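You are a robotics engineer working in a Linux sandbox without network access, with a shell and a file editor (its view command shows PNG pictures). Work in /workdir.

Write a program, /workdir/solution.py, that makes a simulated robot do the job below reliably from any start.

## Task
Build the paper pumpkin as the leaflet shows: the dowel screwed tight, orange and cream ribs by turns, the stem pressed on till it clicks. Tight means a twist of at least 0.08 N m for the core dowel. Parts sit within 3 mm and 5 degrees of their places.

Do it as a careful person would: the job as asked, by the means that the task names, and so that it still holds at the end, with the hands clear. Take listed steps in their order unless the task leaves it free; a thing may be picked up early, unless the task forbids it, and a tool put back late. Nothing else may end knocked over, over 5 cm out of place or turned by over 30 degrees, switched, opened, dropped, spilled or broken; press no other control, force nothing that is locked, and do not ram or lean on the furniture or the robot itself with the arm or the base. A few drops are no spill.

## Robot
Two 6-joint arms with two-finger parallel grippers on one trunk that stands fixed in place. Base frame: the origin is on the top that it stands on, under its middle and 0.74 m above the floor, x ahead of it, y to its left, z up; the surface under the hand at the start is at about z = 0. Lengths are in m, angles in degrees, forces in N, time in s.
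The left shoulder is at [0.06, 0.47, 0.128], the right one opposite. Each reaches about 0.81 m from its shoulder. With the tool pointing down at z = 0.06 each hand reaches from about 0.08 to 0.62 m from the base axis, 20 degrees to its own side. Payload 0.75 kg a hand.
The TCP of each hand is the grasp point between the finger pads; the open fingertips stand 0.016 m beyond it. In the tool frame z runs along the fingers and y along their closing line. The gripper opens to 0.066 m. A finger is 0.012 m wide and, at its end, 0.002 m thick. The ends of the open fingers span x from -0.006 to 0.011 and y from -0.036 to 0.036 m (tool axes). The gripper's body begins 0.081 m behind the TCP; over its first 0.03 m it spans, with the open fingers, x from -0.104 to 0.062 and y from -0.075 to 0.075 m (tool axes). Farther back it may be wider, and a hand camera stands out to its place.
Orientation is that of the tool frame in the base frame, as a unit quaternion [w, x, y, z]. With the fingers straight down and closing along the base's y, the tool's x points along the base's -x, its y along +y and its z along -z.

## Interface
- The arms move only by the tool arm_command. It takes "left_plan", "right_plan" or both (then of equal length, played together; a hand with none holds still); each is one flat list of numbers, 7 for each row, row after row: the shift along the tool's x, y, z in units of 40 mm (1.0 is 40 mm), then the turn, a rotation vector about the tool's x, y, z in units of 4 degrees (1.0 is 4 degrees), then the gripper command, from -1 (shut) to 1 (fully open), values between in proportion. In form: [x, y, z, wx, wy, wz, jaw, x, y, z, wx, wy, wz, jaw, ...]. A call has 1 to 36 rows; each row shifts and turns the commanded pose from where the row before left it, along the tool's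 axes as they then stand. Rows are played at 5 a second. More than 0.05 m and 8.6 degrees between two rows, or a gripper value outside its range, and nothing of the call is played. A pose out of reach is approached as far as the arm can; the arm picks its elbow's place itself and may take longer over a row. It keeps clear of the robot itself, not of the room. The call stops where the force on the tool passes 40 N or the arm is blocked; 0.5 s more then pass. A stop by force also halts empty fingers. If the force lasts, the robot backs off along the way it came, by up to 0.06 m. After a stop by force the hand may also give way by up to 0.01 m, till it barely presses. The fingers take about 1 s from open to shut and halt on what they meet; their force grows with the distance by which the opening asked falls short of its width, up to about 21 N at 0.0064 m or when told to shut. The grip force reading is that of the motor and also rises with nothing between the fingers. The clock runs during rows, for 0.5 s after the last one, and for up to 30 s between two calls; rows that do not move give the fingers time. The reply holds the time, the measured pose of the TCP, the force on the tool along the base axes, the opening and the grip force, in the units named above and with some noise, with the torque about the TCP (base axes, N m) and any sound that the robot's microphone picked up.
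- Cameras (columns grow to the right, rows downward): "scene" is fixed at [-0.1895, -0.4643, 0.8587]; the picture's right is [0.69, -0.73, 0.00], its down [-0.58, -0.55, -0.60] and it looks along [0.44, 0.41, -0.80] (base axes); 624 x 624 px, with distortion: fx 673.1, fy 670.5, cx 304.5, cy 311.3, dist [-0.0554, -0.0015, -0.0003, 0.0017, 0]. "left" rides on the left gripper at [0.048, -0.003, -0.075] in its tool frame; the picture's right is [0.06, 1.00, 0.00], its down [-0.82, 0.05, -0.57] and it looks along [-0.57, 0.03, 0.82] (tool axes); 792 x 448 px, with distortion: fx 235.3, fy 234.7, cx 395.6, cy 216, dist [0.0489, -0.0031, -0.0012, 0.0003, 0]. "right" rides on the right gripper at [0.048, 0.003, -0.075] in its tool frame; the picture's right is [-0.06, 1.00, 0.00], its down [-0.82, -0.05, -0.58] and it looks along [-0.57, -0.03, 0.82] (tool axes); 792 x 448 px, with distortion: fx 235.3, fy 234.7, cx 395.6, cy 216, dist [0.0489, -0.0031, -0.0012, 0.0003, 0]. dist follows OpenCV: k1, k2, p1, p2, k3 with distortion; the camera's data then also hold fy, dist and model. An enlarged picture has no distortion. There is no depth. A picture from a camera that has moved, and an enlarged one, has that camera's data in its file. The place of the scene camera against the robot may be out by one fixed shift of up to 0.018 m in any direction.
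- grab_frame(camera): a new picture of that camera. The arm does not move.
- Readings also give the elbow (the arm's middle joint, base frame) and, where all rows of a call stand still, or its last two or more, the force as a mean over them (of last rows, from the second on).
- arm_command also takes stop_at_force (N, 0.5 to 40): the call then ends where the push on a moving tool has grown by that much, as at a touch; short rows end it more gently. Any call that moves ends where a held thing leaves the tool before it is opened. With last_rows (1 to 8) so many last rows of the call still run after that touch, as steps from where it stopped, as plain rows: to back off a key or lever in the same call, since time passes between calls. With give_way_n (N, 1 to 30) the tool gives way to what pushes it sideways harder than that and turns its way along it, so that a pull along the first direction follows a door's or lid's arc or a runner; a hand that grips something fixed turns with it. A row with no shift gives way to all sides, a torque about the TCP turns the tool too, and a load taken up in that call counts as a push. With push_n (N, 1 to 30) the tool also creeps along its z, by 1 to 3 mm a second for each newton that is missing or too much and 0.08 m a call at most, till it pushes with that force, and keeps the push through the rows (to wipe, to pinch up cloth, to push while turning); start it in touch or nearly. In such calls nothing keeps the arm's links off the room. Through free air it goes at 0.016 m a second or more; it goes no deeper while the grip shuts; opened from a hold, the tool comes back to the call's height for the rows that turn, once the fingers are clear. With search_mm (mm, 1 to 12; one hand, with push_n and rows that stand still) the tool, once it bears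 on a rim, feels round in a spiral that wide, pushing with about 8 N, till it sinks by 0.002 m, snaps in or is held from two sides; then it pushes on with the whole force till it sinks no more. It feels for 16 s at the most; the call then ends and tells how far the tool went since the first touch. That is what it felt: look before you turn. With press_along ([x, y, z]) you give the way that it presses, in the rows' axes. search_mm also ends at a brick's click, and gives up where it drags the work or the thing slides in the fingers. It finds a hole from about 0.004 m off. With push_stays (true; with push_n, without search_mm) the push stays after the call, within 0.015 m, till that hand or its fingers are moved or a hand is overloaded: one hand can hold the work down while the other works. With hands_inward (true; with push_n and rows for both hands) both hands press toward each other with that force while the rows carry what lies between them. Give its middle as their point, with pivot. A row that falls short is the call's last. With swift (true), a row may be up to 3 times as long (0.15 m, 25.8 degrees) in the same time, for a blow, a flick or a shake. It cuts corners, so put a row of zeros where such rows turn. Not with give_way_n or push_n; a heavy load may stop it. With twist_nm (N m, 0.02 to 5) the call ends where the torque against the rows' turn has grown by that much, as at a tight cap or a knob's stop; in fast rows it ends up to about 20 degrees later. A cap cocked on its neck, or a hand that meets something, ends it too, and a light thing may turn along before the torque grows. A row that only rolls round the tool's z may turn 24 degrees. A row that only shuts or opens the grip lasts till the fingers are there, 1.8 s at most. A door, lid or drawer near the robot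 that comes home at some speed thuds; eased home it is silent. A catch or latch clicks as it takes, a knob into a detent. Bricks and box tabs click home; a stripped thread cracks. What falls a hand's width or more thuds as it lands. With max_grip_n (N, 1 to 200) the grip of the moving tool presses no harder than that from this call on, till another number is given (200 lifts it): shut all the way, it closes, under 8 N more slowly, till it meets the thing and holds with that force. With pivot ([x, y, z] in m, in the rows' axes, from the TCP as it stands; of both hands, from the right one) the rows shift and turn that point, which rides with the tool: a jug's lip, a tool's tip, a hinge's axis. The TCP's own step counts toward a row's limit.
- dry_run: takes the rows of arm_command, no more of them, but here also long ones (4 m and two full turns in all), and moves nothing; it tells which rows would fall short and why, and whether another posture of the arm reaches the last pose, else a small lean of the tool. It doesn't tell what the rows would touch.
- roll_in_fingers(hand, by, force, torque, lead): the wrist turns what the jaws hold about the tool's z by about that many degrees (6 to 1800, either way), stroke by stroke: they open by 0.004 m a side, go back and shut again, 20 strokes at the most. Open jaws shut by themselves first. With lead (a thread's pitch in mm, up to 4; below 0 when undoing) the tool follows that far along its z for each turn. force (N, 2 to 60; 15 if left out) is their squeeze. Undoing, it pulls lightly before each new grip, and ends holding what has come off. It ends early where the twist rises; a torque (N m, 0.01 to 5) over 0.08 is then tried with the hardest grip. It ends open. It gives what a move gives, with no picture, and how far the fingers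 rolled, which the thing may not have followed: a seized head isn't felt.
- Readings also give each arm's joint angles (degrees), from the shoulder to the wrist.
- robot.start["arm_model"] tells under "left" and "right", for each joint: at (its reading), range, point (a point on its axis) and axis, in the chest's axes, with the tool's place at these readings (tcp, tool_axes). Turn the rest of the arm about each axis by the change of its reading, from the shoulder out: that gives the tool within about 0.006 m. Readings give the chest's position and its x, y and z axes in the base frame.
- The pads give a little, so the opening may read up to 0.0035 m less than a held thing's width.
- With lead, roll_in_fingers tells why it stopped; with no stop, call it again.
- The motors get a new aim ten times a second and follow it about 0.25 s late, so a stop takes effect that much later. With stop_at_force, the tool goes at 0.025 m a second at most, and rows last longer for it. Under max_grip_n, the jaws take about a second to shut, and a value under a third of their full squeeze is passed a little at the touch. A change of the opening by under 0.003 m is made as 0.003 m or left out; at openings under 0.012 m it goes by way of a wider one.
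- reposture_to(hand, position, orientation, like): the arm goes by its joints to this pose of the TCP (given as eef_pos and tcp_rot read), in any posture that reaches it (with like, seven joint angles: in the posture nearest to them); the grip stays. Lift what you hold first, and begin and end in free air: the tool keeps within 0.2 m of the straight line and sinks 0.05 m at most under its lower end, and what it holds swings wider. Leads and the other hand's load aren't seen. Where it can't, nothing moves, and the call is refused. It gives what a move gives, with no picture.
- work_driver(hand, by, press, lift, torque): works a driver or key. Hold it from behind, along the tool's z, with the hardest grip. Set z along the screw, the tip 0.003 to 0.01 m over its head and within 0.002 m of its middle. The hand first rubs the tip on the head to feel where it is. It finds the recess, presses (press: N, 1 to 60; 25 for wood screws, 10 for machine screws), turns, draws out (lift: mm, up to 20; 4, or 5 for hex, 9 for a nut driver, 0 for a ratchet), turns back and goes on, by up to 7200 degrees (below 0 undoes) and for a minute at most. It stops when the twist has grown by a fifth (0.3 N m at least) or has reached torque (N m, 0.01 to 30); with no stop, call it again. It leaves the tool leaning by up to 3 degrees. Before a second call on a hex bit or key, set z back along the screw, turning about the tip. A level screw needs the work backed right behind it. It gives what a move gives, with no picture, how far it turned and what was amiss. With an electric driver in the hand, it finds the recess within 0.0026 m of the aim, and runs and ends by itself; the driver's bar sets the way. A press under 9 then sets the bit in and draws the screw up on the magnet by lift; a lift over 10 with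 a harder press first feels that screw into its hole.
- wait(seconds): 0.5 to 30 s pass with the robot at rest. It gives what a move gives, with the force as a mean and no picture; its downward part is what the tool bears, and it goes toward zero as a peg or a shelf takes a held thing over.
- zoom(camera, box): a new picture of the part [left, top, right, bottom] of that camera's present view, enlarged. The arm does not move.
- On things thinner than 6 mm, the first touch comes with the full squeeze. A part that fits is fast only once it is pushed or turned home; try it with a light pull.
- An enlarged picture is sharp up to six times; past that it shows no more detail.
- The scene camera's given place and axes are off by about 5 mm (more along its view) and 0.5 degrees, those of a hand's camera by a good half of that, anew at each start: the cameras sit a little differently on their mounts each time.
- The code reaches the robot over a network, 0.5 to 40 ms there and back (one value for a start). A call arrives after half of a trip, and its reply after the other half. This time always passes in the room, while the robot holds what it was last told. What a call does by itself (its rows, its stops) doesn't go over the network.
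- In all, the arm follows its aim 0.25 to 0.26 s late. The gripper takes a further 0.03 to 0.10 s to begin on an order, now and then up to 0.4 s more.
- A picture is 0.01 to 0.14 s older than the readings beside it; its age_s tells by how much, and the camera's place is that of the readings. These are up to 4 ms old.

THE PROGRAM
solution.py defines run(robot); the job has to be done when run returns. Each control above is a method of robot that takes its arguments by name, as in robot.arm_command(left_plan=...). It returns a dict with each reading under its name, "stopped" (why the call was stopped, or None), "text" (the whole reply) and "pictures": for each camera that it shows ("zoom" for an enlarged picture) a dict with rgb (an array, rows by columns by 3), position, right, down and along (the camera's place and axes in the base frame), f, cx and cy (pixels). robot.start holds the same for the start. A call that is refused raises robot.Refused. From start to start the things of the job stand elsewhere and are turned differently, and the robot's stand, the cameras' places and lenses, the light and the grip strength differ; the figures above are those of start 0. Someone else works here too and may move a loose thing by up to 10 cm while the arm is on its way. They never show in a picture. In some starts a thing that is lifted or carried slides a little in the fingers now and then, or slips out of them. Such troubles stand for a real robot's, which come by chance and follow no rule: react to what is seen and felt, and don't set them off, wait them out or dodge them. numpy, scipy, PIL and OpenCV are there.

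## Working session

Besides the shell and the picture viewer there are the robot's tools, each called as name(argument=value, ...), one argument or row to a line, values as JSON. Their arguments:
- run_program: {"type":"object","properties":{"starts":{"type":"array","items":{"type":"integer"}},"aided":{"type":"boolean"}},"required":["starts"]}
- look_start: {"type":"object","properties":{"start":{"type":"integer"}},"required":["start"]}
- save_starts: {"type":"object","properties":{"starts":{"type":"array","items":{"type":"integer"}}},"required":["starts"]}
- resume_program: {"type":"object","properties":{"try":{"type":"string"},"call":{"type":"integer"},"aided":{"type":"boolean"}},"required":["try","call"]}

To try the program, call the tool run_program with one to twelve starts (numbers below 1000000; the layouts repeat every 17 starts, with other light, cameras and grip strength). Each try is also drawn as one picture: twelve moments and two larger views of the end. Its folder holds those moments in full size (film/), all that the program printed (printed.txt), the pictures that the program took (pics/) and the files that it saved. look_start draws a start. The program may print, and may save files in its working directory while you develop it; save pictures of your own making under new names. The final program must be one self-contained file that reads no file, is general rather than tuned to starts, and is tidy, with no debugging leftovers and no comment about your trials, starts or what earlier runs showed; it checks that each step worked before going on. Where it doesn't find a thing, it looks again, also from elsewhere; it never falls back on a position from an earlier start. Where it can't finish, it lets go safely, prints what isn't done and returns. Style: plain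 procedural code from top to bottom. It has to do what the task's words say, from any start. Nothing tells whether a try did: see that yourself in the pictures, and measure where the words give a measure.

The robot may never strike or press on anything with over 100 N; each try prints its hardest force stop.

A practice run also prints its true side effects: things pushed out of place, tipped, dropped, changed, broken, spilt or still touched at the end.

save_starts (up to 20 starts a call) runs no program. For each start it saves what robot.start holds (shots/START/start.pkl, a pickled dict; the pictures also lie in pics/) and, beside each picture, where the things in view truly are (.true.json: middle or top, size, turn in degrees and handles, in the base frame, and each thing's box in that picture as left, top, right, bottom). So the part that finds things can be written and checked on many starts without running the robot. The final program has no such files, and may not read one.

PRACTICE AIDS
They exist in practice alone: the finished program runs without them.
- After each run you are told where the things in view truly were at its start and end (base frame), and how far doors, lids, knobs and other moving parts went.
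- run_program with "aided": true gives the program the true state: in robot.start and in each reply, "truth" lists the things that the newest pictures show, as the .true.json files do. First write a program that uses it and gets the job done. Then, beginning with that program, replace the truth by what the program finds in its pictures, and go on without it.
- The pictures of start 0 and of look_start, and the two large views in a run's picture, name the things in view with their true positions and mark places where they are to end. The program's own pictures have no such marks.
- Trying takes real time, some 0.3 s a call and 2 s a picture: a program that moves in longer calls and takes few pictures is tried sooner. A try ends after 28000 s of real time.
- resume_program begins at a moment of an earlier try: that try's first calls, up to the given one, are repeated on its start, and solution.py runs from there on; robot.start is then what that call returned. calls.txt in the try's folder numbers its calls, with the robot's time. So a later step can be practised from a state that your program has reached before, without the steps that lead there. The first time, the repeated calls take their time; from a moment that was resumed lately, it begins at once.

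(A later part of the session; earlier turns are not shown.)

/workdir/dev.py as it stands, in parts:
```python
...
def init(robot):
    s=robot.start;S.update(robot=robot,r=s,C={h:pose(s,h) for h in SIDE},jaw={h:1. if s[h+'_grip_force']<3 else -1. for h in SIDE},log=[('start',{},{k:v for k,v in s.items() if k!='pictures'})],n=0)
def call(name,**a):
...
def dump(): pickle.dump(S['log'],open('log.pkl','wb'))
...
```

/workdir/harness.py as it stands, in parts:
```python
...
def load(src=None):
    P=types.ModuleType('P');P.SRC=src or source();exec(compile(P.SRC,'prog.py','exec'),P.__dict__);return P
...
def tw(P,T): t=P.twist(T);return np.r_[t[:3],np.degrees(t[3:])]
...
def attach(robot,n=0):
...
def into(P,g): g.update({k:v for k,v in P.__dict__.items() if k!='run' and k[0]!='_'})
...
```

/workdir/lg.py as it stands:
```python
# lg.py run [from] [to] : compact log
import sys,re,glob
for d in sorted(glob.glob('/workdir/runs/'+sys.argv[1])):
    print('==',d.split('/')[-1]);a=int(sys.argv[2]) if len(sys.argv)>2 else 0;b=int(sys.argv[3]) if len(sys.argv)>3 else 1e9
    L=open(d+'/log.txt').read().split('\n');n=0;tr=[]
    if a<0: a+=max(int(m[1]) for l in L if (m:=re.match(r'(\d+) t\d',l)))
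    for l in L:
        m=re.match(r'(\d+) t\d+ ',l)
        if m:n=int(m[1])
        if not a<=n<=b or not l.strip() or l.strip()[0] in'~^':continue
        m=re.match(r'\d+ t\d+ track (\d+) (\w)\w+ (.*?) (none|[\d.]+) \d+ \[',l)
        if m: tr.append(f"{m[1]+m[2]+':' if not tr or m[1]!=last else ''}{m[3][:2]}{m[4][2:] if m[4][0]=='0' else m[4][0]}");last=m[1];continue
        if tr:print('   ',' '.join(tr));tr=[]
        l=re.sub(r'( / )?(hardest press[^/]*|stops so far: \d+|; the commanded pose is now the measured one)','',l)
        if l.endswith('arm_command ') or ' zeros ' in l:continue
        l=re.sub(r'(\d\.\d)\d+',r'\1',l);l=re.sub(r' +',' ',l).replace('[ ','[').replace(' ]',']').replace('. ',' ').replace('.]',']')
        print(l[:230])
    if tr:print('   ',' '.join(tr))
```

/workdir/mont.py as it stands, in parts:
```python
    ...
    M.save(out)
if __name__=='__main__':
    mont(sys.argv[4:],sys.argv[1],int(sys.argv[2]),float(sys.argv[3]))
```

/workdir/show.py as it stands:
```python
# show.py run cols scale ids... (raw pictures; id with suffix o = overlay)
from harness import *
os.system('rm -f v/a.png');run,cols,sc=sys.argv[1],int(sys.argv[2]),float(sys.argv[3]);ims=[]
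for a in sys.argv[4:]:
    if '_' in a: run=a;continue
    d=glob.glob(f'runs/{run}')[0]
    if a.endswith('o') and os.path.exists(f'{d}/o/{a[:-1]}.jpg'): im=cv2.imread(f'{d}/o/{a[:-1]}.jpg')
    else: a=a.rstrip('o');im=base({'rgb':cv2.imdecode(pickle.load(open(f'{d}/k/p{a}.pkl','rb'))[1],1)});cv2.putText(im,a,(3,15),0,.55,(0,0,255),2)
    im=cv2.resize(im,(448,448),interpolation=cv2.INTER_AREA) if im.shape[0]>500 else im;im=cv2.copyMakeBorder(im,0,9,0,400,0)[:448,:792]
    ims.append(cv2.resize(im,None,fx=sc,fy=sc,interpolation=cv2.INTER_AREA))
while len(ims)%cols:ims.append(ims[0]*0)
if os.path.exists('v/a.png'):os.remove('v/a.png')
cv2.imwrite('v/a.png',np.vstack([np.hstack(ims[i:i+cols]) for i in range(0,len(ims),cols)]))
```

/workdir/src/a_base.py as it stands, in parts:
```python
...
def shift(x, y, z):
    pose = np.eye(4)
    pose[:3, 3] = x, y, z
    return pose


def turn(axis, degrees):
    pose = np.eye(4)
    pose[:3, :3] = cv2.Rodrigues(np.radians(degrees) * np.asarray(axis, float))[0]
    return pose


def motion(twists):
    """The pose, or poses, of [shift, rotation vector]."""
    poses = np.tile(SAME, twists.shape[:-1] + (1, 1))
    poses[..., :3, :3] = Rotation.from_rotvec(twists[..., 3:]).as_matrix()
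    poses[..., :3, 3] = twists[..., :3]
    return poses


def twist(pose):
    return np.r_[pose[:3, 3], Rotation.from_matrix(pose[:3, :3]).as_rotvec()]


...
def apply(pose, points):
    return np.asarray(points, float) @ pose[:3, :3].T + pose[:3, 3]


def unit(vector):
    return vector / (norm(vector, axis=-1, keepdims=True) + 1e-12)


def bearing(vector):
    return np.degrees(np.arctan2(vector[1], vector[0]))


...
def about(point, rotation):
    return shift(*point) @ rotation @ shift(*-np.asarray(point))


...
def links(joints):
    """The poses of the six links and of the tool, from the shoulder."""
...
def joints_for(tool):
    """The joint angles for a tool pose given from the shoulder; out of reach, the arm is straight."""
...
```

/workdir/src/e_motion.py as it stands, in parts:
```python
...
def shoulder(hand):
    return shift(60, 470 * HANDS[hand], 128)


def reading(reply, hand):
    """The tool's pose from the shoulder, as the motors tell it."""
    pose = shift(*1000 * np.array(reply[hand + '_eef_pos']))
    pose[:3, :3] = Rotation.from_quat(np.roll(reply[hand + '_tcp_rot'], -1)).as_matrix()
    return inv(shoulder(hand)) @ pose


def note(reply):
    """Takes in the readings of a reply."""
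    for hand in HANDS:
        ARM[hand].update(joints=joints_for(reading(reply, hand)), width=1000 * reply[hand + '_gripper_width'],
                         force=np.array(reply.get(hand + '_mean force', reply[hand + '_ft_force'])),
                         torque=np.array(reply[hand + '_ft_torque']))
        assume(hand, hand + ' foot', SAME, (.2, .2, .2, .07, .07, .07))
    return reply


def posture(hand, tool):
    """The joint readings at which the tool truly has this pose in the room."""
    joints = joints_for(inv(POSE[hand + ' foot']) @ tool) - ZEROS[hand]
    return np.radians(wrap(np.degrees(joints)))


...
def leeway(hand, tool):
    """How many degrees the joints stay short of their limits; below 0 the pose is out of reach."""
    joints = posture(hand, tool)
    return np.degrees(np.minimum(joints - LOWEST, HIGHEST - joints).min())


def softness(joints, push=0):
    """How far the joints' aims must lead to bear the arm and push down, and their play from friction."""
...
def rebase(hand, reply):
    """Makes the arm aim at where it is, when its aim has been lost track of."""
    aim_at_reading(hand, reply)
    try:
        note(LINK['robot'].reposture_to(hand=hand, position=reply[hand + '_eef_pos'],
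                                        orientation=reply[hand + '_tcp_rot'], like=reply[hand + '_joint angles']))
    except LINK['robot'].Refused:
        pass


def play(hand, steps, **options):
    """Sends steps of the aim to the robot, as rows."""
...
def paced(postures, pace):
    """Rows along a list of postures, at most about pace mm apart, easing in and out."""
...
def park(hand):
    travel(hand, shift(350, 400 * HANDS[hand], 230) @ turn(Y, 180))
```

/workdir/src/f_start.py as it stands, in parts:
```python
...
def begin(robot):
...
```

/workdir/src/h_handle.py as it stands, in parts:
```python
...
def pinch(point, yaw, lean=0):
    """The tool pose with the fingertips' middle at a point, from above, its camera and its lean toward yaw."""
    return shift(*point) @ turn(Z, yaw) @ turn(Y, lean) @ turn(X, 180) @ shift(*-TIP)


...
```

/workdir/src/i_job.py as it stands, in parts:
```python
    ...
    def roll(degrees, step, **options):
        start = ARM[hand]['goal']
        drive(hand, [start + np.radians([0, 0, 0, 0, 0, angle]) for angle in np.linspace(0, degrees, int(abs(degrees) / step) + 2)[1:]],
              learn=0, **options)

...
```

```bash
cd /workdir; cp solution.py sol_full.py; cat > solution.py <<'E'
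import sys;sys.path.insert(0,'/workdir')
from harness import *
def run(robot):
    P,R=attach(robot);into(P,globals());begin(R);LINK['floor']=40;D=[];tag=[None]
    def drive2(hand,postures,push=0,learn=.6,**options):
        arm=ARM[hand];steps=[];before=arm['joints'];arm.setdefault('side',np.zeros(6));arm.setdefault('play',np.zeros(6))
        for joints in postures:
            lead,spare=softness(joints,push)
            arm['side']=np.clip(arm['side']+(joints-before)/np.radians(.03),-1,1);before=joints
            want=joints+lead+arm['bias']+arm['side']*(spare+arm['play'])
            aim,length=links(want)[-1],2
            while length>1:
                step=twist(inv(arm['aim'])@aim);length=max(norm(step[:3])/48,np.degrees(norm(step[3:]))/8.4,1)
                steps.append(step/np.ceil(length));arm['aim']=arm['aim']@motion(steps[-1])
        arm['goal']=postures[-1];q0=arm['joints'];r=play(hand,steps,**options)
        miss=learn*np.clip(arm['goal']-arm['joints'],-.03,.03)
        arm['bias']=arm['bias']+.65*miss*abs(arm['side']);arm['play']=arm['play']+.35*miss*arm['side']
        D.append(dict(tag=tag[0],hand=hand,q0=q0,q=arm['joints'],goal=arm['goal'],aim=want,side=arm['side'],lead=lead,spare=spare,rows=len(steps),t=R.t,bias=arm['bias'],play=arm['play']));return r
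    P.drive=drive2;lead=np.array([0,0,107.]);rng=np.random.default_rng(1)
    park('right')
    for h in HANDS:
        ARM[h]['opening']=10
        for i in range(21):
            tag[0]=None;yaw=bearing(np.array([170,-470*HANDS[h]]))+60*np.sin(i*.5)
            T=pinch([225+rng.uniform(-35,35),-10+rng.uniform(-40,40),115],yaw);c=apply(T,lead);q=posture(h,T);mode=i%3
            path=lambda z,w:shift(0,0,z)@about(c,motion(np.r_[0,0,0,np.radians(w)*z]))@T
            w=np.zeros(3)
            if mode: w=max(.13*unit(rng.normal(size=(80,3))),key=lambda w:min(abs(posture(h,path(5,w))-q)/[1,2.5,1.5,1,1,.3])-(leeway(h,path(34,w))<0))
            drive2(h,paced([ARM[h]['joints'],posture(h,path(50,w*.6)),posture(h,path(30,w))],30))
            for z in((18,9,4,0) if mode<2 else (20,10,0)):
                tag[0]=mode,z;a,b=ARM[h]['joints'],posture(h,path(z,w));drive2(h,[a+(b-a)*s for s in(.4,.8,1)])
            for k in(1,2):
                tag[0]=mode,-k;drive2(h,[b])
        tag[0]=None;park(h)
    pickle.dump(D,open('D.pkl','wb'))
E
python3 show.py 035_start9 3 .62 345o 346o 350o 358o 359o 376o
```

```text
(no output)
```

View /workdir/v/a.png

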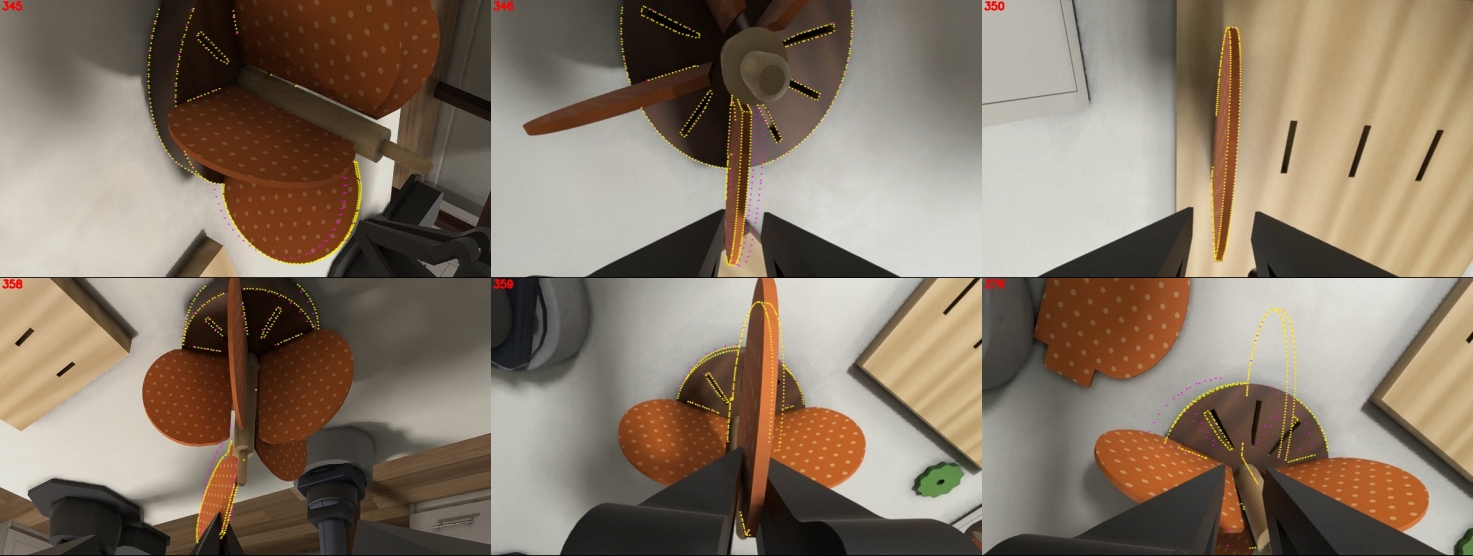

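run_program(
  starts=[9,2,7],
  aided=true,
)

```text
start 9: the program crashed; ended at 7 s after 3 calls; force stops 0; side effects: none; picture: runs/036_start9/film.png
truly, at the start (base frame, m): pumpkin plinth middle [0.343, -0.044, 0.016], turned -88.0 degrees; orange pumpkin rib middle [0.287, 0.158, 0.062], turned -90.0 degrees; cream pumpkin rib middle [0.26, -0.259, 0.062], turned -84.0 degrees; orange pumpkin rib middle [0.33, 0.158, 0.062], turned -90.0 degrees; cream pumpkin rib middle [0.302, -0.255, 0.062], turned -84.0 degrees; orange pumpkin rib middle [0.373, 0.158, 0.062], turned -90.0 degrees; cream pumpkin rib middle [0.345, -0.25, 0.062], turned -84.0 degrees; orange pumpkin rib middle [0.416, 0.158, 0.062], turned -90.0 degrees; cream pumpkin rib middle [0.388, -0.245, 0.062], turned -84.0 degrees; orange pumpkin rib middle [0.459, 0.158, 0.062], turned -90.0 degrees; cream pumpkin rib middle [0.431, -0.241, 0.062], turned -84.0 degrees; pumpkin crown middle [0.449, 0.065, 0.004], turned 97.0 degrees; pumpkin leaf middle [0.244, -0.448, 0.011], turned -132.0 degrees; pumpkin leaf middle [0.356, -0.354, 0.022], turned -84.0 degrees; core dowel middle [0.418, 0.27, 0.07], turned 90.0 degrees; pumpkin stem middle [0.49, -0.407, 0.01], turned -114.0 degrees
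truly, at the end (base frame, m): pumpkin plinth middle [0.343, -0.044, 0.016], turned -88.0 degrees; orange pumpkin rib middle [0.287, 0.158, 0.062], turned -90.0 degrees; cream pumpkin rib middle [0.26, -0.259, 0.062], turned -84.0 degrees; orange pumpkin rib middle [0.33, 0.158, 0.062], turned -90.0 degrees; cream pumpkin rib middle [0.302, -0.255, 0.062], turned -84.0 degrees; orange pumpkin rib middle [0.373, 0.158, 0.062], turned -90.0 degrees; cream pumpkin rib middle [0.345, -0.25, 0.062], turned -84.0 degrees; orange pumpkin rib middle [0.416, 0.158, 0.062], turned -90.0 degrees; cream pumpkin rib middle [0.388, -0.245, 0.062], turned -84.0 degrees; orange pumpkin rib middle [0.459, 0.158, 0.062], turned -90.0 degrees; cream pumpkin rib middle [0.431, -0.241, 0.062], turned -84.0 degrees; pumpkin crown middle [0.449, 0.065, 0.004], turned 97.0 degrees; pumpkin leaf middle [0.244, -0.448, 0.011], turned -132.0 degrees; pumpkin leaf middle [0.356, -0.354, 0.022], turned -84.0 degrees; core dowel middle [0.418, 0.27, 0.07], turned 90.0 degrees; pumpkin stem middle [0.49, -0.407, 0.01], turned -114.0 degrees
Traceback (most recent call last):
  File "solution.py", line 29, in run
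    drive2(h,paced([ARM[h]['joints'],posture(h,path(50,w*.6)),posture(h,path(30,w))],30))
    ~~~~~~^^^^^^^^^^^^^^^^^^^^^^^^^^^^^^^^^^^^^^^^^^^^^^^^^^^^^^^^^^^^^^^^^^^^^^^^^^^^^^^
  File "solution.py", line 15, in drive2
    arm['goal']=postures[-1];q0=arm['joints'];r=play(hand,steps,**options)
                                                ~~~~^^^^^^^^^^^^^^^^^^^^^^
  File "prog.py", line 624, in play
    raise Trouble(f'the {hand} arm fell short')
P.Trouble: the left arm fell short

start 2: the program crashed; ended at 7 s after 3 calls; force stops 0; side effects: none; picture: runs/036_start2/film.png
truly, at the start (base frame, m): pumpkin plinth middle [0.3, -0.072, 0.016], turned -87.0 degrees; orange pumpkin rib middle [0.237, 0.158, 0.062], turned -90.0 degrees; cream pumpkin rib middle [0.237, -0.248, 0.062], turned -90.0 degrees; orange pumpkin rib middle [0.28, 0.158, 0.062], turned -90.0 degrees; cream pumpkin rib middle [0.28, -0.248, 0.062], turned -90.0 degrees; orange pumpkin rib middle [0.323, 0.158, 0.062], turned -90.0 degrees; cream pumpkin rib middle [0.323, -0.248, 0.062], turned -90.0 degrees; orange pumpkin rib middle [0.366, 0.158, 0.062], turned -90.0 degrees; cream pumpkin rib middle [0.366, -0.248, 0.062], turned -90.0 degrees; orange pumpkin rib middle [0.409, 0.158, 0.062], turned -90.0 degrees; cream pumpkin rib middle [0.409, -0.248, 0.062], turned -90.0 degrees; pumpkin crown middle [0.421, 0.056, 0.004], turned 72.0 degrees; pumpkin leaf middle [0.239, -0.374, 0.022], turned 23.0 degrees; pumpkin leaf middle [0.323, -0.353, 0.022], turned -90.0 degrees; core dowel middle [0.368, 0.27, 0.07], turned 90.0 degrees; pumpkin stem middle [0.413, -0.429, 0.017], turned 143.0 degrees
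truly, at the end (base frame, m): pumpkin plinth middle [0.3, -0.072, 0.016], turned -87.0 degrees; orange pumpkin rib middle [0.237, 0.158, 0.062], turned -90.0 degrees; cream pumpkin rib middle [0.237, -0.248, 0.062], turned -90.0 degrees; orange pumpkin rib middle [0.28, 0.158, 0.062], turned -90.0 degrees; cream pumpkin rib middle [0.28, -0.248, 0.062], turned -90.0 degrees; orange pumpkin rib middle [0.323, 0.158, 0.062], turned -90.0 degrees; cream pumpkin rib middle [0.323, -0.248, 0.062], turned -90.0 degrees; orange pumpkin rib middle [0.366, 0.158, 0.062], turned -90.0 degrees; cream pumpkin rib middle [0.366, -0.248, 0.062], turned -90.0 degrees; orange pumpkin rib middle [0.409, 0.158, 0.062], turned -90.0 degrees; cream pumpkin rib middle [0.409, -0.248, 0.062], turned -90.0 degrees; pumpkin crown middle [0.421, 0.056, 0.004], turned 72.0 degrees; pumpkin leaf middle [0.239, -0.374, 0.022], turned 23.0 degrees; pumpkin leaf middle [0.323, -0.353, 0.022], turned -90.0 degrees; core dowel middle [0.368, 0.27, 0.07], turned 90.0 degrees; pumpkin stem middle [0.413, -0.429, 0.017], turned 143.0 degrees
Traceback (most recent call last):
  File "solution.py", line 29, in run
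    drive2(h,paced([ARM[h]['joints'],posture(h,path(50,w*.6)),posture(h,path(30,w))],30))
    ~~~~~~^^^^^^^^^^^^^^^^^^^^^^^^^^^^^^^^^^^^^^^^^^^^^^^^^^^^^^^^^^^^^^^^^^^^^^^^^^^^^^^
  File "solution.py", line 15, in drive2
    arm['goal']=postures[-1];q0=arm['joints'];r=play(hand,steps,**options)
                                                ~~~~^^^^^^^^^^^^^^^^^^^^^^
  File "prog.py", line 624, in play
    raise Trouble(f'the {hand} arm fell short')
P.Trouble: the left arm fell short

start 7: the program crashed; ended at 7 s after 3 calls; force stops 0; side effects: none; picture: runs/036_start7/film.png
truly, at the start (base frame, m): pumpkin plinth middle [0.283, -0.025, 0.016], turned -104.0 degrees; orange pumpkin rib middle [0.217, 0.144, 0.062], turned -80.0 degrees; cream pumpkin rib middle [0.21, -0.258, 0.062], turned -87.0 degrees; orange pumpkin rib middle [0.259, 0.151, 0.062], turned -80.0 degrees; cream pumpkin rib middle [0.253, -0.256, 0.062], turned -87.0 degrees; orange pumpkin rib middle [0.301, 0.159, 0.062], turned -80.0 degrees; cream pumpkin rib middle [0.296, -0.254, 0.062], turned -87.0 degrees; orange pumpkin rib middle [0.344, 0.166, 0.062], turned -80.0 degrees; cream pumpkin rib middle [0.339, -0.252, 0.062], turned -87.0 degrees; orange pumpkin rib middle [0.386, 0.174, 0.062], turned -80.0 degrees; cream pumpkin rib middle [0.382, -0.25, 0.062], turned -87.0 degrees; pumpkin crown middle [0.201, 0.319, 0.015], turned -21.0 degrees; pumpkin leaf middle [0.222, -0.368, 0.022], turned 176.0 degrees; pumpkin leaf middle [0.301, -0.359, 0.022], turned -87.0 degrees; core dowel middle [0.326, 0.277, 0.07], turned 100.0 degrees; pumpkin stem middle [0.359, -0.454, 0.017], turned -114.0 degrees
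truly, at the end (base frame, m): pumpkin plinth middle [0.283, -0.025, 0.016], turned -104.0 degrees; orange pumpkin rib middle [0.217, 0.144, 0.062], turned -80.0 degrees; cream pumpkin rib middle [0.21, -0.258, 0.062], turned -87.0 degrees; orange pumpkin rib middle [0.259, 0.151, 0.062], turned -80.0 degrees; cream pumpkin rib middle [0.253, -0.256, 0.062], turned -87.0 degrees; cream pumpkin rib middle [0.296, -0.254, 0.062], turned -87.0 degrees; orange pumpkin rib middle [0.344, 0.166, 0.062], turned -80.0 degrees; cream pumpkin rib middle [0.339, -0.252, 0.062], turned -87.0 degrees; orange pumpkin rib middle [0.386, 0.174, 0.062], turned -80.0 degrees; cream pumpkin rib middle [0.382, -0.25, 0.062], turned -87.0 degrees; pumpkin crown middle [0.201, 0.319, 0.015], turned -21.0 degrees; pumpkin leaf middle [0.222, -0.368, 0.022], turned 176.0 degrees; pumpkin leaf middle [0.301, -0.359, 0.022], turned -87.0 degrees; core dowel middle [0.326, 0.277, 0.07], turned 100.0 degrees; pumpkin stem middle [0.359, -0.454, 0.017], turned -114.0 degrees; left rib rack middle [0.292, 0.21, 0.014], turned -80.0 degrees
Traceback (most recent call last):
  File "solution.py", line 29, in run
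    drive2(h,paced([ARM[h]['joints'],posture(h,path(50,w*.6)),posture(h,path(30,w))],30))
    ~~~~~~^^^^^^^^^^^^^^^^^^^^^^^^^^^^^^^^^^^^^^^^^^^^^^^^^^^^^^^^^^^^^^^^^^^^^^^^^^^^^^^
  File "solution.py", line 15, in drive2
    arm['goal']=postures[-1];q0=arm['joints'];r=play(hand,steps,**options)
                                                ~~~~^^^^^^^^^^^^^^^^^^^^^^
  File "prog.py", line 624, in play
    raise Trouble(f'the {hand} arm fell short')
P.Trouble: the left arm fell short
```

```bash
cd /workdir && cat > mock.py <<'E'
"""kinematic mock robot for dry runs: python3 mock.py runs solution.py in /tmp/mock"""
from harness import *
class Mock:
    class Refused(Exception):pass
    def __init__(s,start=0):
        s.K=K=load();s.start=pickle.load(open(f'/workdir/shots/{start}/start.pkl','rb'));s.T={h:K.reading(s.start,h) for h in K.HANDS};s.w=dict(left=66,right=66);s.t=0;s.stop=lambda h:0;s.each=lambda h,q:0
    def reply(s,text=''):
        K=s.K;r=dict(time=s.t,text=text,stopped=None,pictures={})
        for h in K.HANDS:
            T=K.shoulder(h)@s.T[h]
            r.update({h+'_eef_pos':T[:3,3]/1e3,h+'_tcp_rot':np.roll(K.Rotation.from_matrix(T[:3,:3]).as_quat(),1),h+'_gripper_width':s.w[h]/1e3,h+'_ft_force':[0,0,0],h+'_ft_torque':[0,0,0],h+'_joint angles':[0]*7,h+'_grip_force':0})
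        return r
    def arm_command(s,**a):
        K=s.K;text=''
        for h in K.HANDS:
            if h+'_plan' not in a:continue
            rows=np.reshape(a[h+'_plan'],(-1,7));assert len(rows)<=36
            for r in rows:
                assert K.norm(r[:3])*40<=50 and K.norm(r[3:6])*4<=(24 if not abs(r[:5]).any() else 8.6)
                s.T[h]=s.T[h]@K.motion(np.r_[r[:3]*40,np.radians(r[3:6]*4)]);q=K.joints_for(s.T[h]);d=np.degrees(q);s.w[h]=max((r[6]+1)*33,s.stop(h));s.each(h,q)
                if d[2]<28.5 or d[2]>140 or d[4]>127 or abs(d[5])>175: text='out of reach '+str(d.round())
        s.t+=.5+.2*len(rows);return s.reply(text)
    def reposture_to(s,**a): return s.reply()
    def wait(s,seconds): return s.reply()
if __name__=='__main__':
    os.makedirs('/tmp/mock',exist_ok=True);os.chdir('/tmp/mock');import runpy;m=Mock();runpy.run_path('/workdir/solution.py')['run'](m);print('ok',m.t)
E
sed -i 's/T=pinch(\[225+rng.uniform(-35,35),-10+rng.uniform(-40,40),115\],yaw)/T=pinch([215+rng.uniform(-30,30),rng.uniform(-35,35),105],yaw)/; s/-(leeway(h,path(34,w))<0))/-(leeway(h,path(50,w*.6))<0))/' solution.py && python3 mock.py 2>&1 | tail -3
```

```text
  File "prog.py", line 624, in play
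    raise Trouble(f'the {hand} arm fell short')
P.Trouble: the left arm fell short
```

```bash
cd /workdir && sed -i 's/posture(h,path(50,w\*.6)),/posture(h,raised(h,path(30,w),20)),/; s/-(leeway(h,path(50,w\*.6))<0))/-(leeway(h,path(30,w))<0))/' solution.py && python3 mock.py 2>&1 | tail -3; grep TEXT /tmp/mock/log.txt
```

```text
  File "prog.py", line 624, in play
    raise Trouble(f'the {hand} arm fell short')
P.Trouble: the left arm fell short
1 t1 TEXT arm_command 
2 t9 TEXT arm_command out of reach [-71.  22.  76.  -0.  83. 180.]
3 t9 TEXT reposture_to 
```

```bash
cd /workdir && sed -i 's/+60\*np.sin(i\*.5)/+180+60*np.sin(i*.5)/' solution.py && python3 mock.py 2>&1 | tail -3
```

```text
ok 304.69999999999953
```

run_program(
  starts=[9,2,7],
  aided=true,
)

```text
start 9: the program ran to its end; ended at 317 s after 283 calls; force stops 0; side effects: none; picture: runs/037_start9/film.png
truly, at the start (base frame, m): pumpkin plinth middle [0.343, -0.044, 0.016], turned -88.0 degrees; orange pumpkin rib middle [0.287, 0.158, 0.062], turned -90.0 degrees; cream pumpkin rib middle [0.26, -0.259, 0.062], turned -84.0 degrees; orange pumpkin rib middle [0.33, 0.158, 0.062], turned -90.0 degrees; cream pumpkin rib middle [0.302, -0.255, 0.062], turned -84.0 degrees; orange pumpkin rib middle [0.373, 0.158, 0.062], turned -90.0 degrees; cream pumpkin rib middle [0.345, -0.25, 0.062], turned -84.0 degrees; orange pumpkin rib middle [0.416, 0.158, 0.062], turned -90.0 degrees; cream pumpkin rib middle [0.388, -0.245, 0.062], turned -84.0 degrees; orange pumpkin rib middle [0.459, 0.158, 0.062], turned -90.0 degrees; cream pumpkin rib middle [0.431, -0.241, 0.062], turned -84.0 degrees; pumpkin crown middle [0.449, 0.065, 0.004], turned 97.0 degrees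; pumpkin leaf middle [0.244, -0.448, 0.011], turned -132.0 degrees; pumpkin leaf middle [0.356, -0.354, 0.022], turned -84.0 degrees; core dowel middle [0.418, 0.27, 0.07], turned 90.0 degrees; pumpkin stem middle [0.49, -0.407, 0.01], turned -114.0 degrees
truly, at the end (base frame, m): pumpkin plinth middle [0.343, -0.044, 0.016], turned -88.0 degrees; orange pumpkin rib middle [0.287, 0.158, 0.062], turned -90.0 degrees; cream pumpkin rib middle [0.26, -0.259, 0.062], turned -84.0 degrees; orange pumpkin rib middle [0.33, 0.158, 0.062], turned -90.0 degrees; cream pumpkin rib middle [0.302, -0.255, 0.062], turned -84.0 degrees; orange pumpkin rib middle [0.373, 0.158, 0.062], turned -90.0 degrees; cream pumpkin rib middle [0.345, -0.25, 0.062], turned -84.0 degrees; orange pumpkin rib middle [0.416, 0.158, 0.062], turned -90.0 degrees; cream pumpkin rib middle [0.388, -0.245, 0.062], turned -84.0 degrees; orange pumpkin rib middle [0.459, 0.158, 0.062], turned -90.0 degrees; cream pumpkin rib middle [0.431, -0.241, 0.062], turned -84.0 degrees; pumpkin crown middle [0.449, 0.065, 0.004], turned 97.0 degrees; pumpkin leaf middle [0.244, -0.448, 0.011], turned -132.0 degrees; pumpkin leaf middle [0.356, -0.354, 0.022], turned -84.0 degrees; core dowel middle [0.418, 0.27, 0.07], turned 90.0 degrees; pumpkin stem middle [0.49, -0.407, 0.01], turned -114.0 degrees

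start 2: the program ran to its end; ended at 315 s after 283 calls; force stops 0; side effects: none; picture: runs/037_start2/film.png
truly, at the start (base frame, m): pumpkin plinth middle [0.3, -0.072, 0.016], turned -87.0 degrees; orange pumpkin rib middle [0.237, 0.158, 0.062], turned -90.0 degrees; cream pumpkin rib middle [0.237, -0.248, 0.062], turned -90.0 degrees; orange pumpkin rib middle [0.28, 0.158, 0.062], turned -90.0 degrees; cream pumpkin rib middle [0.28, -0.248, 0.062], turned -90.0 degrees; orange pumpkin rib middle [0.323, 0.158, 0.062], turned -90.0 degrees; cream pumpkin rib middle [0.323, -0.248, 0.062], turned -90.0 degrees; orange pumpkin rib middle [0.366, 0.158, 0.062], turned -90.0 degrees; cream pumpkin rib middle [0.366, -0.248, 0.062], turned -90.0 degrees; orange pumpkin rib middle [0.409, 0.158, 0.062], turned -90.0 degrees; cream pumpkin rib middle [0.409, -0.248, 0.062], turned -90.0 degrees; pumpkin crown middle [0.421, 0.056, 0.004], turned 72.0 degrees; pumpkin leaf middle [0.239, -0.374, 0.022], turned 23.0 degrees; pumpkin leaf middle [0.323, -0.353, 0.022], turned -90.0 degrees; core dowel middle [0.368, 0.27, 0.07], turned 90.0 degrees; pumpkin stem middle [0.413, -0.429, 0.017], turned 143.0 degrees
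truly, at the end (base frame, m): pumpkin plinth middle [0.3, -0.072, 0.016], turned -87.0 degrees; orange pumpkin rib middle [0.237, 0.158, 0.062], turned -90.0 degrees; cream pumpkin rib middle [0.237, -0.248, 0.062], turned -90.0 degrees; orange pumpkin rib middle [0.28, 0.158, 0.062], turned -90.0 degrees; cream pumpkin rib middle [0.28, -0.248, 0.062], turned -90.0 degrees; orange pumpkin rib middle [0.323, 0.158, 0.062], turned -90.0 degrees; cream pumpkin rib middle [0.323, -0.248, 0.062], turned -90.0 degrees; orange pumpkin rib middle [0.366, 0.158, 0.062], turned -90.0 degrees; cream pumpkin rib middle [0.366, -0.248, 0.062], turned -90.0 degrees; orange pumpkin rib middle [0.409, 0.158, 0.062], turned -90.0 degrees; cream pumpkin rib middle [0.409, -0.248, 0.062], turned -90.0 degrees; pumpkin crown middle [0.421, 0.056, 0.004], turned 72.0 degrees; pumpkin leaf middle [0.239, -0.374, 0.022], turned 23.0 degrees; pumpkin leaf middle [0.323, -0.353, 0.022], turned -90.0 degrees; core dowel middle [0.368, 0.27, 0.07], turned 90.0 degrees; pumpkin stem middle [0.413, -0.429, 0.017], turned 143.0 degrees

start 7: the program ran to its end; ended at 316 s after 283 calls; force stops 0; side effects: none; picture: runs/037_start7/film.png
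truly, at the start (base frame, m): pumpkin plinth middle [0.283, -0.025, 0.016], turned -104.0 degrees; orange pumpkin rib middle [0.217, 0.144, 0.062], turned -80.0 degrees; cream pumpkin rib middle [0.21, -0.258, 0.062], turned -87.0 degrees; orange pumpkin rib middle [0.259, 0.151, 0.062], turned -80.0 degrees; cream pumpkin rib middle [0.253, -0.256, 0.062], turned -87.0 degrees; orange pumpkin rib middle [0.301, 0.159, 0.062], turned -80.0 degrees; cream pumpkin rib middle [0.296, -0.254, 0.062], turned -87.0 degrees; orange pumpkin rib middle [0.344, 0.166, 0.062], turned -80.0 degrees; cream pumpkin rib middle [0.339, -0.252, 0.062], turned -87.0 degrees; orange pumpkin rib middle [0.386, 0.174, 0.062], turned -80.0 degrees; cream pumpkin rib middle [0.382, -0.25, 0.062], turned -87.0 degrees; pumpkin crown middle [0.201, 0.319, 0.015], turned -21.0 degrees; pumpkin leaf middle [0.222, -0.368, 0.022], turned 176.0 degrees; pumpkin leaf middle [0.301, -0.359, 0.022], turned -87.0 degrees; core dowel middle [0.326, 0.277, 0.07], turned 100.0 degrees; pumpkin stem middle [0.359, -0.454, 0.017], turned -114.0 degrees
truly, at the end (base frame, m): pumpkin plinth middle [0.283, -0.025, 0.016], turned -104.0 degrees; orange pumpkin rib middle [0.217, 0.144, 0.062], turned -80.0 degrees; cream pumpkin rib middle [0.21, -0.258, 0.062], turned -87.0 degrees; orange pumpkin rib middle [0.259, 0.151, 0.062], turned -80.0 degrees; cream pumpkin rib middle [0.253, -0.256, 0.062], turned -87.0 degrees; orange pumpkin rib middle [0.301, 0.159, 0.062], turned -80.0 degrees; cream pumpkin rib middle [0.296, -0.254, 0.062], turned -87.0 degrees; orange pumpkin rib middle [0.344, 0.166, 0.062], turned -80.0 degrees; cream pumpkin rib middle [0.339, -0.252, 0.062], turned -87.0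 degrees; orange pumpkin rib middle [0.386, 0.174, 0.062], turned -80.0 degrees; cream pumpkin rib middle [0.382, -0.25, 0.062], turned -87.0 degrees; pumpkin crown middle [0.201, 0.319, 0.015], turned -21.0 degrees; pumpkin leaf middle [0.222, -0.368, 0.022], turned 176.0 degrees; pumpkin leaf middle [0.301, -0.359, 0.022], turned -87.0 degrees; core dowel middle [0.326, 0.277, 0.07], turned 100.0 degrees; pumpkin stem middle [0.359, -0.454, 0.017], turned -114.0 degrees
```

```bash
cd /workdir && cat > an18.py <<'E'
from harness import *
P=load();lead=np.array([0,0,107.])
A=[]
for f in sorted(glob.glob(f'runs/{sys.argv[1]}_*/D.pkl')):
    D=pickle.load(open(f,'rb'));A+=D
    for h in P.HANDS:
        d=[x for x in D if x['hand']==h and x['tag']][-1];print(f,h,'play',np.degrees(d['play']+d['spare']),'bias',np.degrees(d['bias']))
for tag in sorted({d['tag'] for d in A if d['tag']},key=lambda t:(t[0],-t[1])):
    S=[d for d in A if d['tag']==tag]
    E=np.array([P.apply(P.turn(P.Z,-np.degrees(d['q'][0])),P.apply(P.links(d['q'])[-1],lead)-P.apply(P.links(d['goal'])[-1],lead)) for d in S]);r=P.norm(E[:,:2],axis=1)
    print(tag,len(S),'rms rad,tan,z',np.sqrt((E**2).mean(0)),'mean',E.mean(0),'p50/90/max',np.percentile(r,[50,90,100]),'joints',np.degrees(np.sqrt(np.mean([(d['q']-d['goal'])**2 for d in S],0))))
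E
python3 an18.py 037
```

```text
runs/037_start2/D.pkl left play [0.17 1.25 0.69 0.24 0.46 0.17] bias [ 0.02  1.23 -0.45 -0.22 -0.09 -0.11]
runs/037_start2/D.pkl right play [0.15 1.24 0.43 0.15 0.26 0.1 ] bias [-0.16  0.49 -0.31  0.57 -0.35 -0.35]
runs/037_start7/D.pkl left play [0.18 1.36 0.74 0.25 0.5  0.09] bias [ 0.15  0.25 -0.75 -0.83  0.02 -0.04]
runs/037_start7/D.pkl right play [0.11 1.17 0.71 0.13 0.37 0.22] bias [-0.22  0.42 -0.11  0.53 -0.37 -0.33]
runs/037_start9/D.pkl left play [0.2  1.21 0.59 0.12 0.42 0.06] bias [ 0.11  1.19 -0.43 -0.46 -0.2   0.08]
runs/037_start9/D.pkl right play [0.18 1.22 0.61 0.14 0.29 0.28] bias [-0.06  0.62 -0.26  0.59 -0.3  -0.18]
(0, 18) 42 rms rad,tan,z [0.76 0.99 1.83] mean [ 0.03  0.2  -0.56] p50/90/max [0.97 1.81 3.56] joints [0.13 0.24 0.31 0.22 0.31 0.21]
(0, 9) 42 rms rad,tan,z [0.73 0.76 1.75] mean [0.05 0.05 0.13] p50/90/max [0.86 1.48 2.3 ] joints [0.09 0.22 0.31 0.11 0.26 0.19]
(0, 4) 42 rms rad,tan,z [0.87 0.86 1.77] mean [-0.14  0.12  0.  ] p50/90/max [1.15 1.6  3.12] joints [0.09 0.19 0.31 0.13 0.3  0.16]
(0, 0) 42 rms rad,tan,z [0.87 0.86 1.33] mean [-0.13  0.01 -0.29] p50/90/max [1.1  1.87 2.79] joints [0.09 0.13 0.27 0.15 0.24 0.16]
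(0, -1) 42 rms rad,tan,z [1.18 0.61 1.25] mean [-0.27 -0.02 -0.32] p50/90/max [0.91 1.79 4.13] joints [0.07 0.17 0.28 0.12 0.27 0.17]
(0, -2) 42 rms rad,tan,z [1.29 0.77 1.4 ] mean [ 0.07 -0.05  0.23] p50/90/max [0.95 2.12 4.2 ] joints [0.07 0.15 0.27 0.12 0.24 0.14]
(1, 18) 42 rms rad,tan,z [1.11 1.01 2.46] mean [-0.15  0.11 -0.57] p50/90/max [1.01 2.39 3.33] joints [0.11 0.33 0.44 0.19 0.33 0.22]
(1, 9) 42 rms rad,tan,z [0.66 0.66 1.51] mean [-0.05 -0.02 -0.03] p50/90/max [0.63 1.52 2.07] joints [0.1  0.25 0.28 0.16 0.23 0.2 ]
(1, 4) 42 rms rad,tan,z [0.99 0.62 0.99] mean [-0.01 -0.    0.29] p50/90/max [0.91 1.61 3.74] joints [0.11 0.18 0.29 0.16 0.27 0.19]
(1, 0) 42 rms rad,tan,z [0.68 0.65 0.81] mean [0.03 0.05 0.16] p50/90/max [0.81 1.5  1.98] joints [0.09 0.19 0.34 0.16 0.29 0.14]
(1, -1) 42 rms rad,tan,z [0.9  0.64 1.12] mean [ 0.05 -0.02 -0.14] p50/90/max [0.95 1.55 3.04] joints [0.08 0.14 0.29 0.16 0.29 0.18]
(1, -2) 42 rms rad,tan,z [0.87 0.53 1.52] mean [-0.19  0.02 -0.49] p50/90/max [0.69 1.68 1.89] joints [0.07 0.14 0.34 0.12 0.3  0.18]
(2, 20) 42 rms rad,tan,z [0.91 0.76 3.28] mean [-0.56  0.08 -2.2 ] p50/90/max [1.03 1.72 1.83] joints [0.12 0.37 0.41 0.2  0.34 0.21]
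(2, 10) 42 rms rad,tan,z [0.81 0.73 2.46] mean [-0.39 -0.02 -1.36] p50/90/max [0.93 1.46 2.93] joints [0.09 0.35 0.27 0.15 0.22 0.19]
(2, 0) 42 rms rad,tan,z [0.76 0.52 1.01] mean [-0.09  0.05 -0.5 ] p50/90/max [0.81 1.33 1.8 ] joints [0.09 0.21 0.34 0.16 0.24 0.15]
(2, -1) 42 rms rad,tan,z [0.86 0.47 1.05] mean [-0.16  0.   -0.16] p50/90/max [0.91 1.47 2.15] joints [0.08 0.18 0.29 0.15 0.25 0.16]
(2, -2) 42 rms rad,tan,z [1.34 0.54 1.15] mean [ 0.05 -0.09  0.03] p50/90/max [1.02 1.98 3.78] joints [0.1  0.16 0.3  0.15 0.29 0.17]
```

```bash
cd /workdir && cat > an19.py <<'E'
from harness import *
P=load();lead=np.array([0,0,107.])
Ds=[pickle.load(open(f,'rb')) for f in sorted(glob.glob('runs/037_*/D.pkl'))]
def cart(q,e): return P.apply(P.turn(P.Z,-np.degrees(q[0])),P.apply(P.links(q+e)[-1],lead)-P.apply(P.links(q)[-1],lead))
for D in Ds:
    for d in D: d['J']=np.transpose([cart(d['q'],1e-4*e)/1e-4 for e in np.eye(6)])
for gb,gp in((.39,.21),(.3,.1),(.2,.1),(.15,.05),(.4,.05),(.2,.2),(.1,.1)):
    out={}
    for D in Ds:
        for h in P.HANDS:
            b=np.zeros(6);p=np.radians([.04,.35,.3,.03,.15,.03]);k=0
            for d in D:
                if d['hand']!=h:continue
                e=d['aim']-d['q']-d['lead']-b-d['side']*(d['spare']+p);k+=1
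                b=b+max(gb,1/k)*e*abs(d['side']);p=p+gp*e*d['side']
                if d['tag'] and d['tag'][1] in(0,4,9,10):out.setdefault(d['tag'][0],[]).append(d['J']@e)
    print(gb,gp,[np.sqrt(np.mean(np.square(v),0)) for v in out.values()])
# noise structure: differences between consecutive monotonic steps, as a twist at the TCP
W=[]
for D in Ds:
    for a,d in zip(D,D[1:]):
        if d['tag'] in((1,9),(1,4),(1,0),(2,0)):
            e=(d['aim']-d['q']-d['lead'])-(a['aim']-a['q']-a['lead']);Z=P.turn(P.Z,-np.degrees(d['q'][0]));A,B=Z@P.links(d['q'])[-1],Z@P.links(d['q']+e)[-1]
            W.append(np.r_[(B-A)[:3,3],tw(P,B@P.inv(A))[3:],np.degrees(e)])
W=np.array(W);print(W.std(0)/2**.5);print(np.corrcoef(W.T)[:6,:6]);print(np.corrcoef(W.T)[6:,6:])
E
python3 an19.py
```

```text
0.39 0.21 [array([0.87, 0.83, 1.86]), array([0.81, 0.64, 1.15]), array([0.79, 0.63, 1.86])]
0.3 0.1 [array([0.86, 0.79, 1.83]), array([0.85, 0.66, 1.22]), array([0.77, 0.61, 1.83])]
0.2 0.1 [array([0.86, 0.8 , 1.81]), array([0.87, 0.67, 1.29]), array([0.73, 0.61, 1.66])]
0.15 0.05 [array([0.86, 0.79, 1.82]), array([0.93, 0.69, 1.34]), array([0.69, 0.62, 1.38])]
0.4 0.05 [array([0.87, 0.75, 1.88]), array([0.9 , 0.66, 1.22]), array([0.77, 0.6 , 1.86])]
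0.2 0.2 [array([0.86, 0.83, 1.81]), array([0.83, 0.66, 1.25]), array([0.75, 0.62, 1.8 ])]
0.1 0.1 [array([0.86, 0.83, 1.85]), array([0.89, 0.67, 1.38]), array([0.69, 0.62, 1.38])]
[0.59 0.46 1.03 0.12 0.18 0.13 0.08 0.18 0.26 0.13 0.21 0.15]
[[ 1.    0.12  0.24 -0.02 -0.26 -0.05]
 [ 0.12  1.    0.09 -0.11 -0.01  0.13]
 [ 0.24  0.09  1.   -0.11 -0.66 -0.  ]
 [-0.02 -0.11 -0.11  1.    0.02 -0.06]
 [-0.26 -0.01 -0.66  0.02  1.    0.01]
 [-0.05  0.13 -0.   -0.06  0.01  1.  ]]
[[ 1.    0.02 -0.12 -0.72  0.11  0.49]
 [ 0.02  1.   -0.73  0.03  0.65  0.04]
 [-0.12 -0.73  1.    0.05 -0.85 -0.11]
 [-0.72  0.03  0.05  1.   -0.07 -0.44]
 [ 0.11  0.65 -0.85 -0.07  1.    0.09]
 [ 0.49  0.04 -0.11 -0.44  0.09  1.  ]]
```

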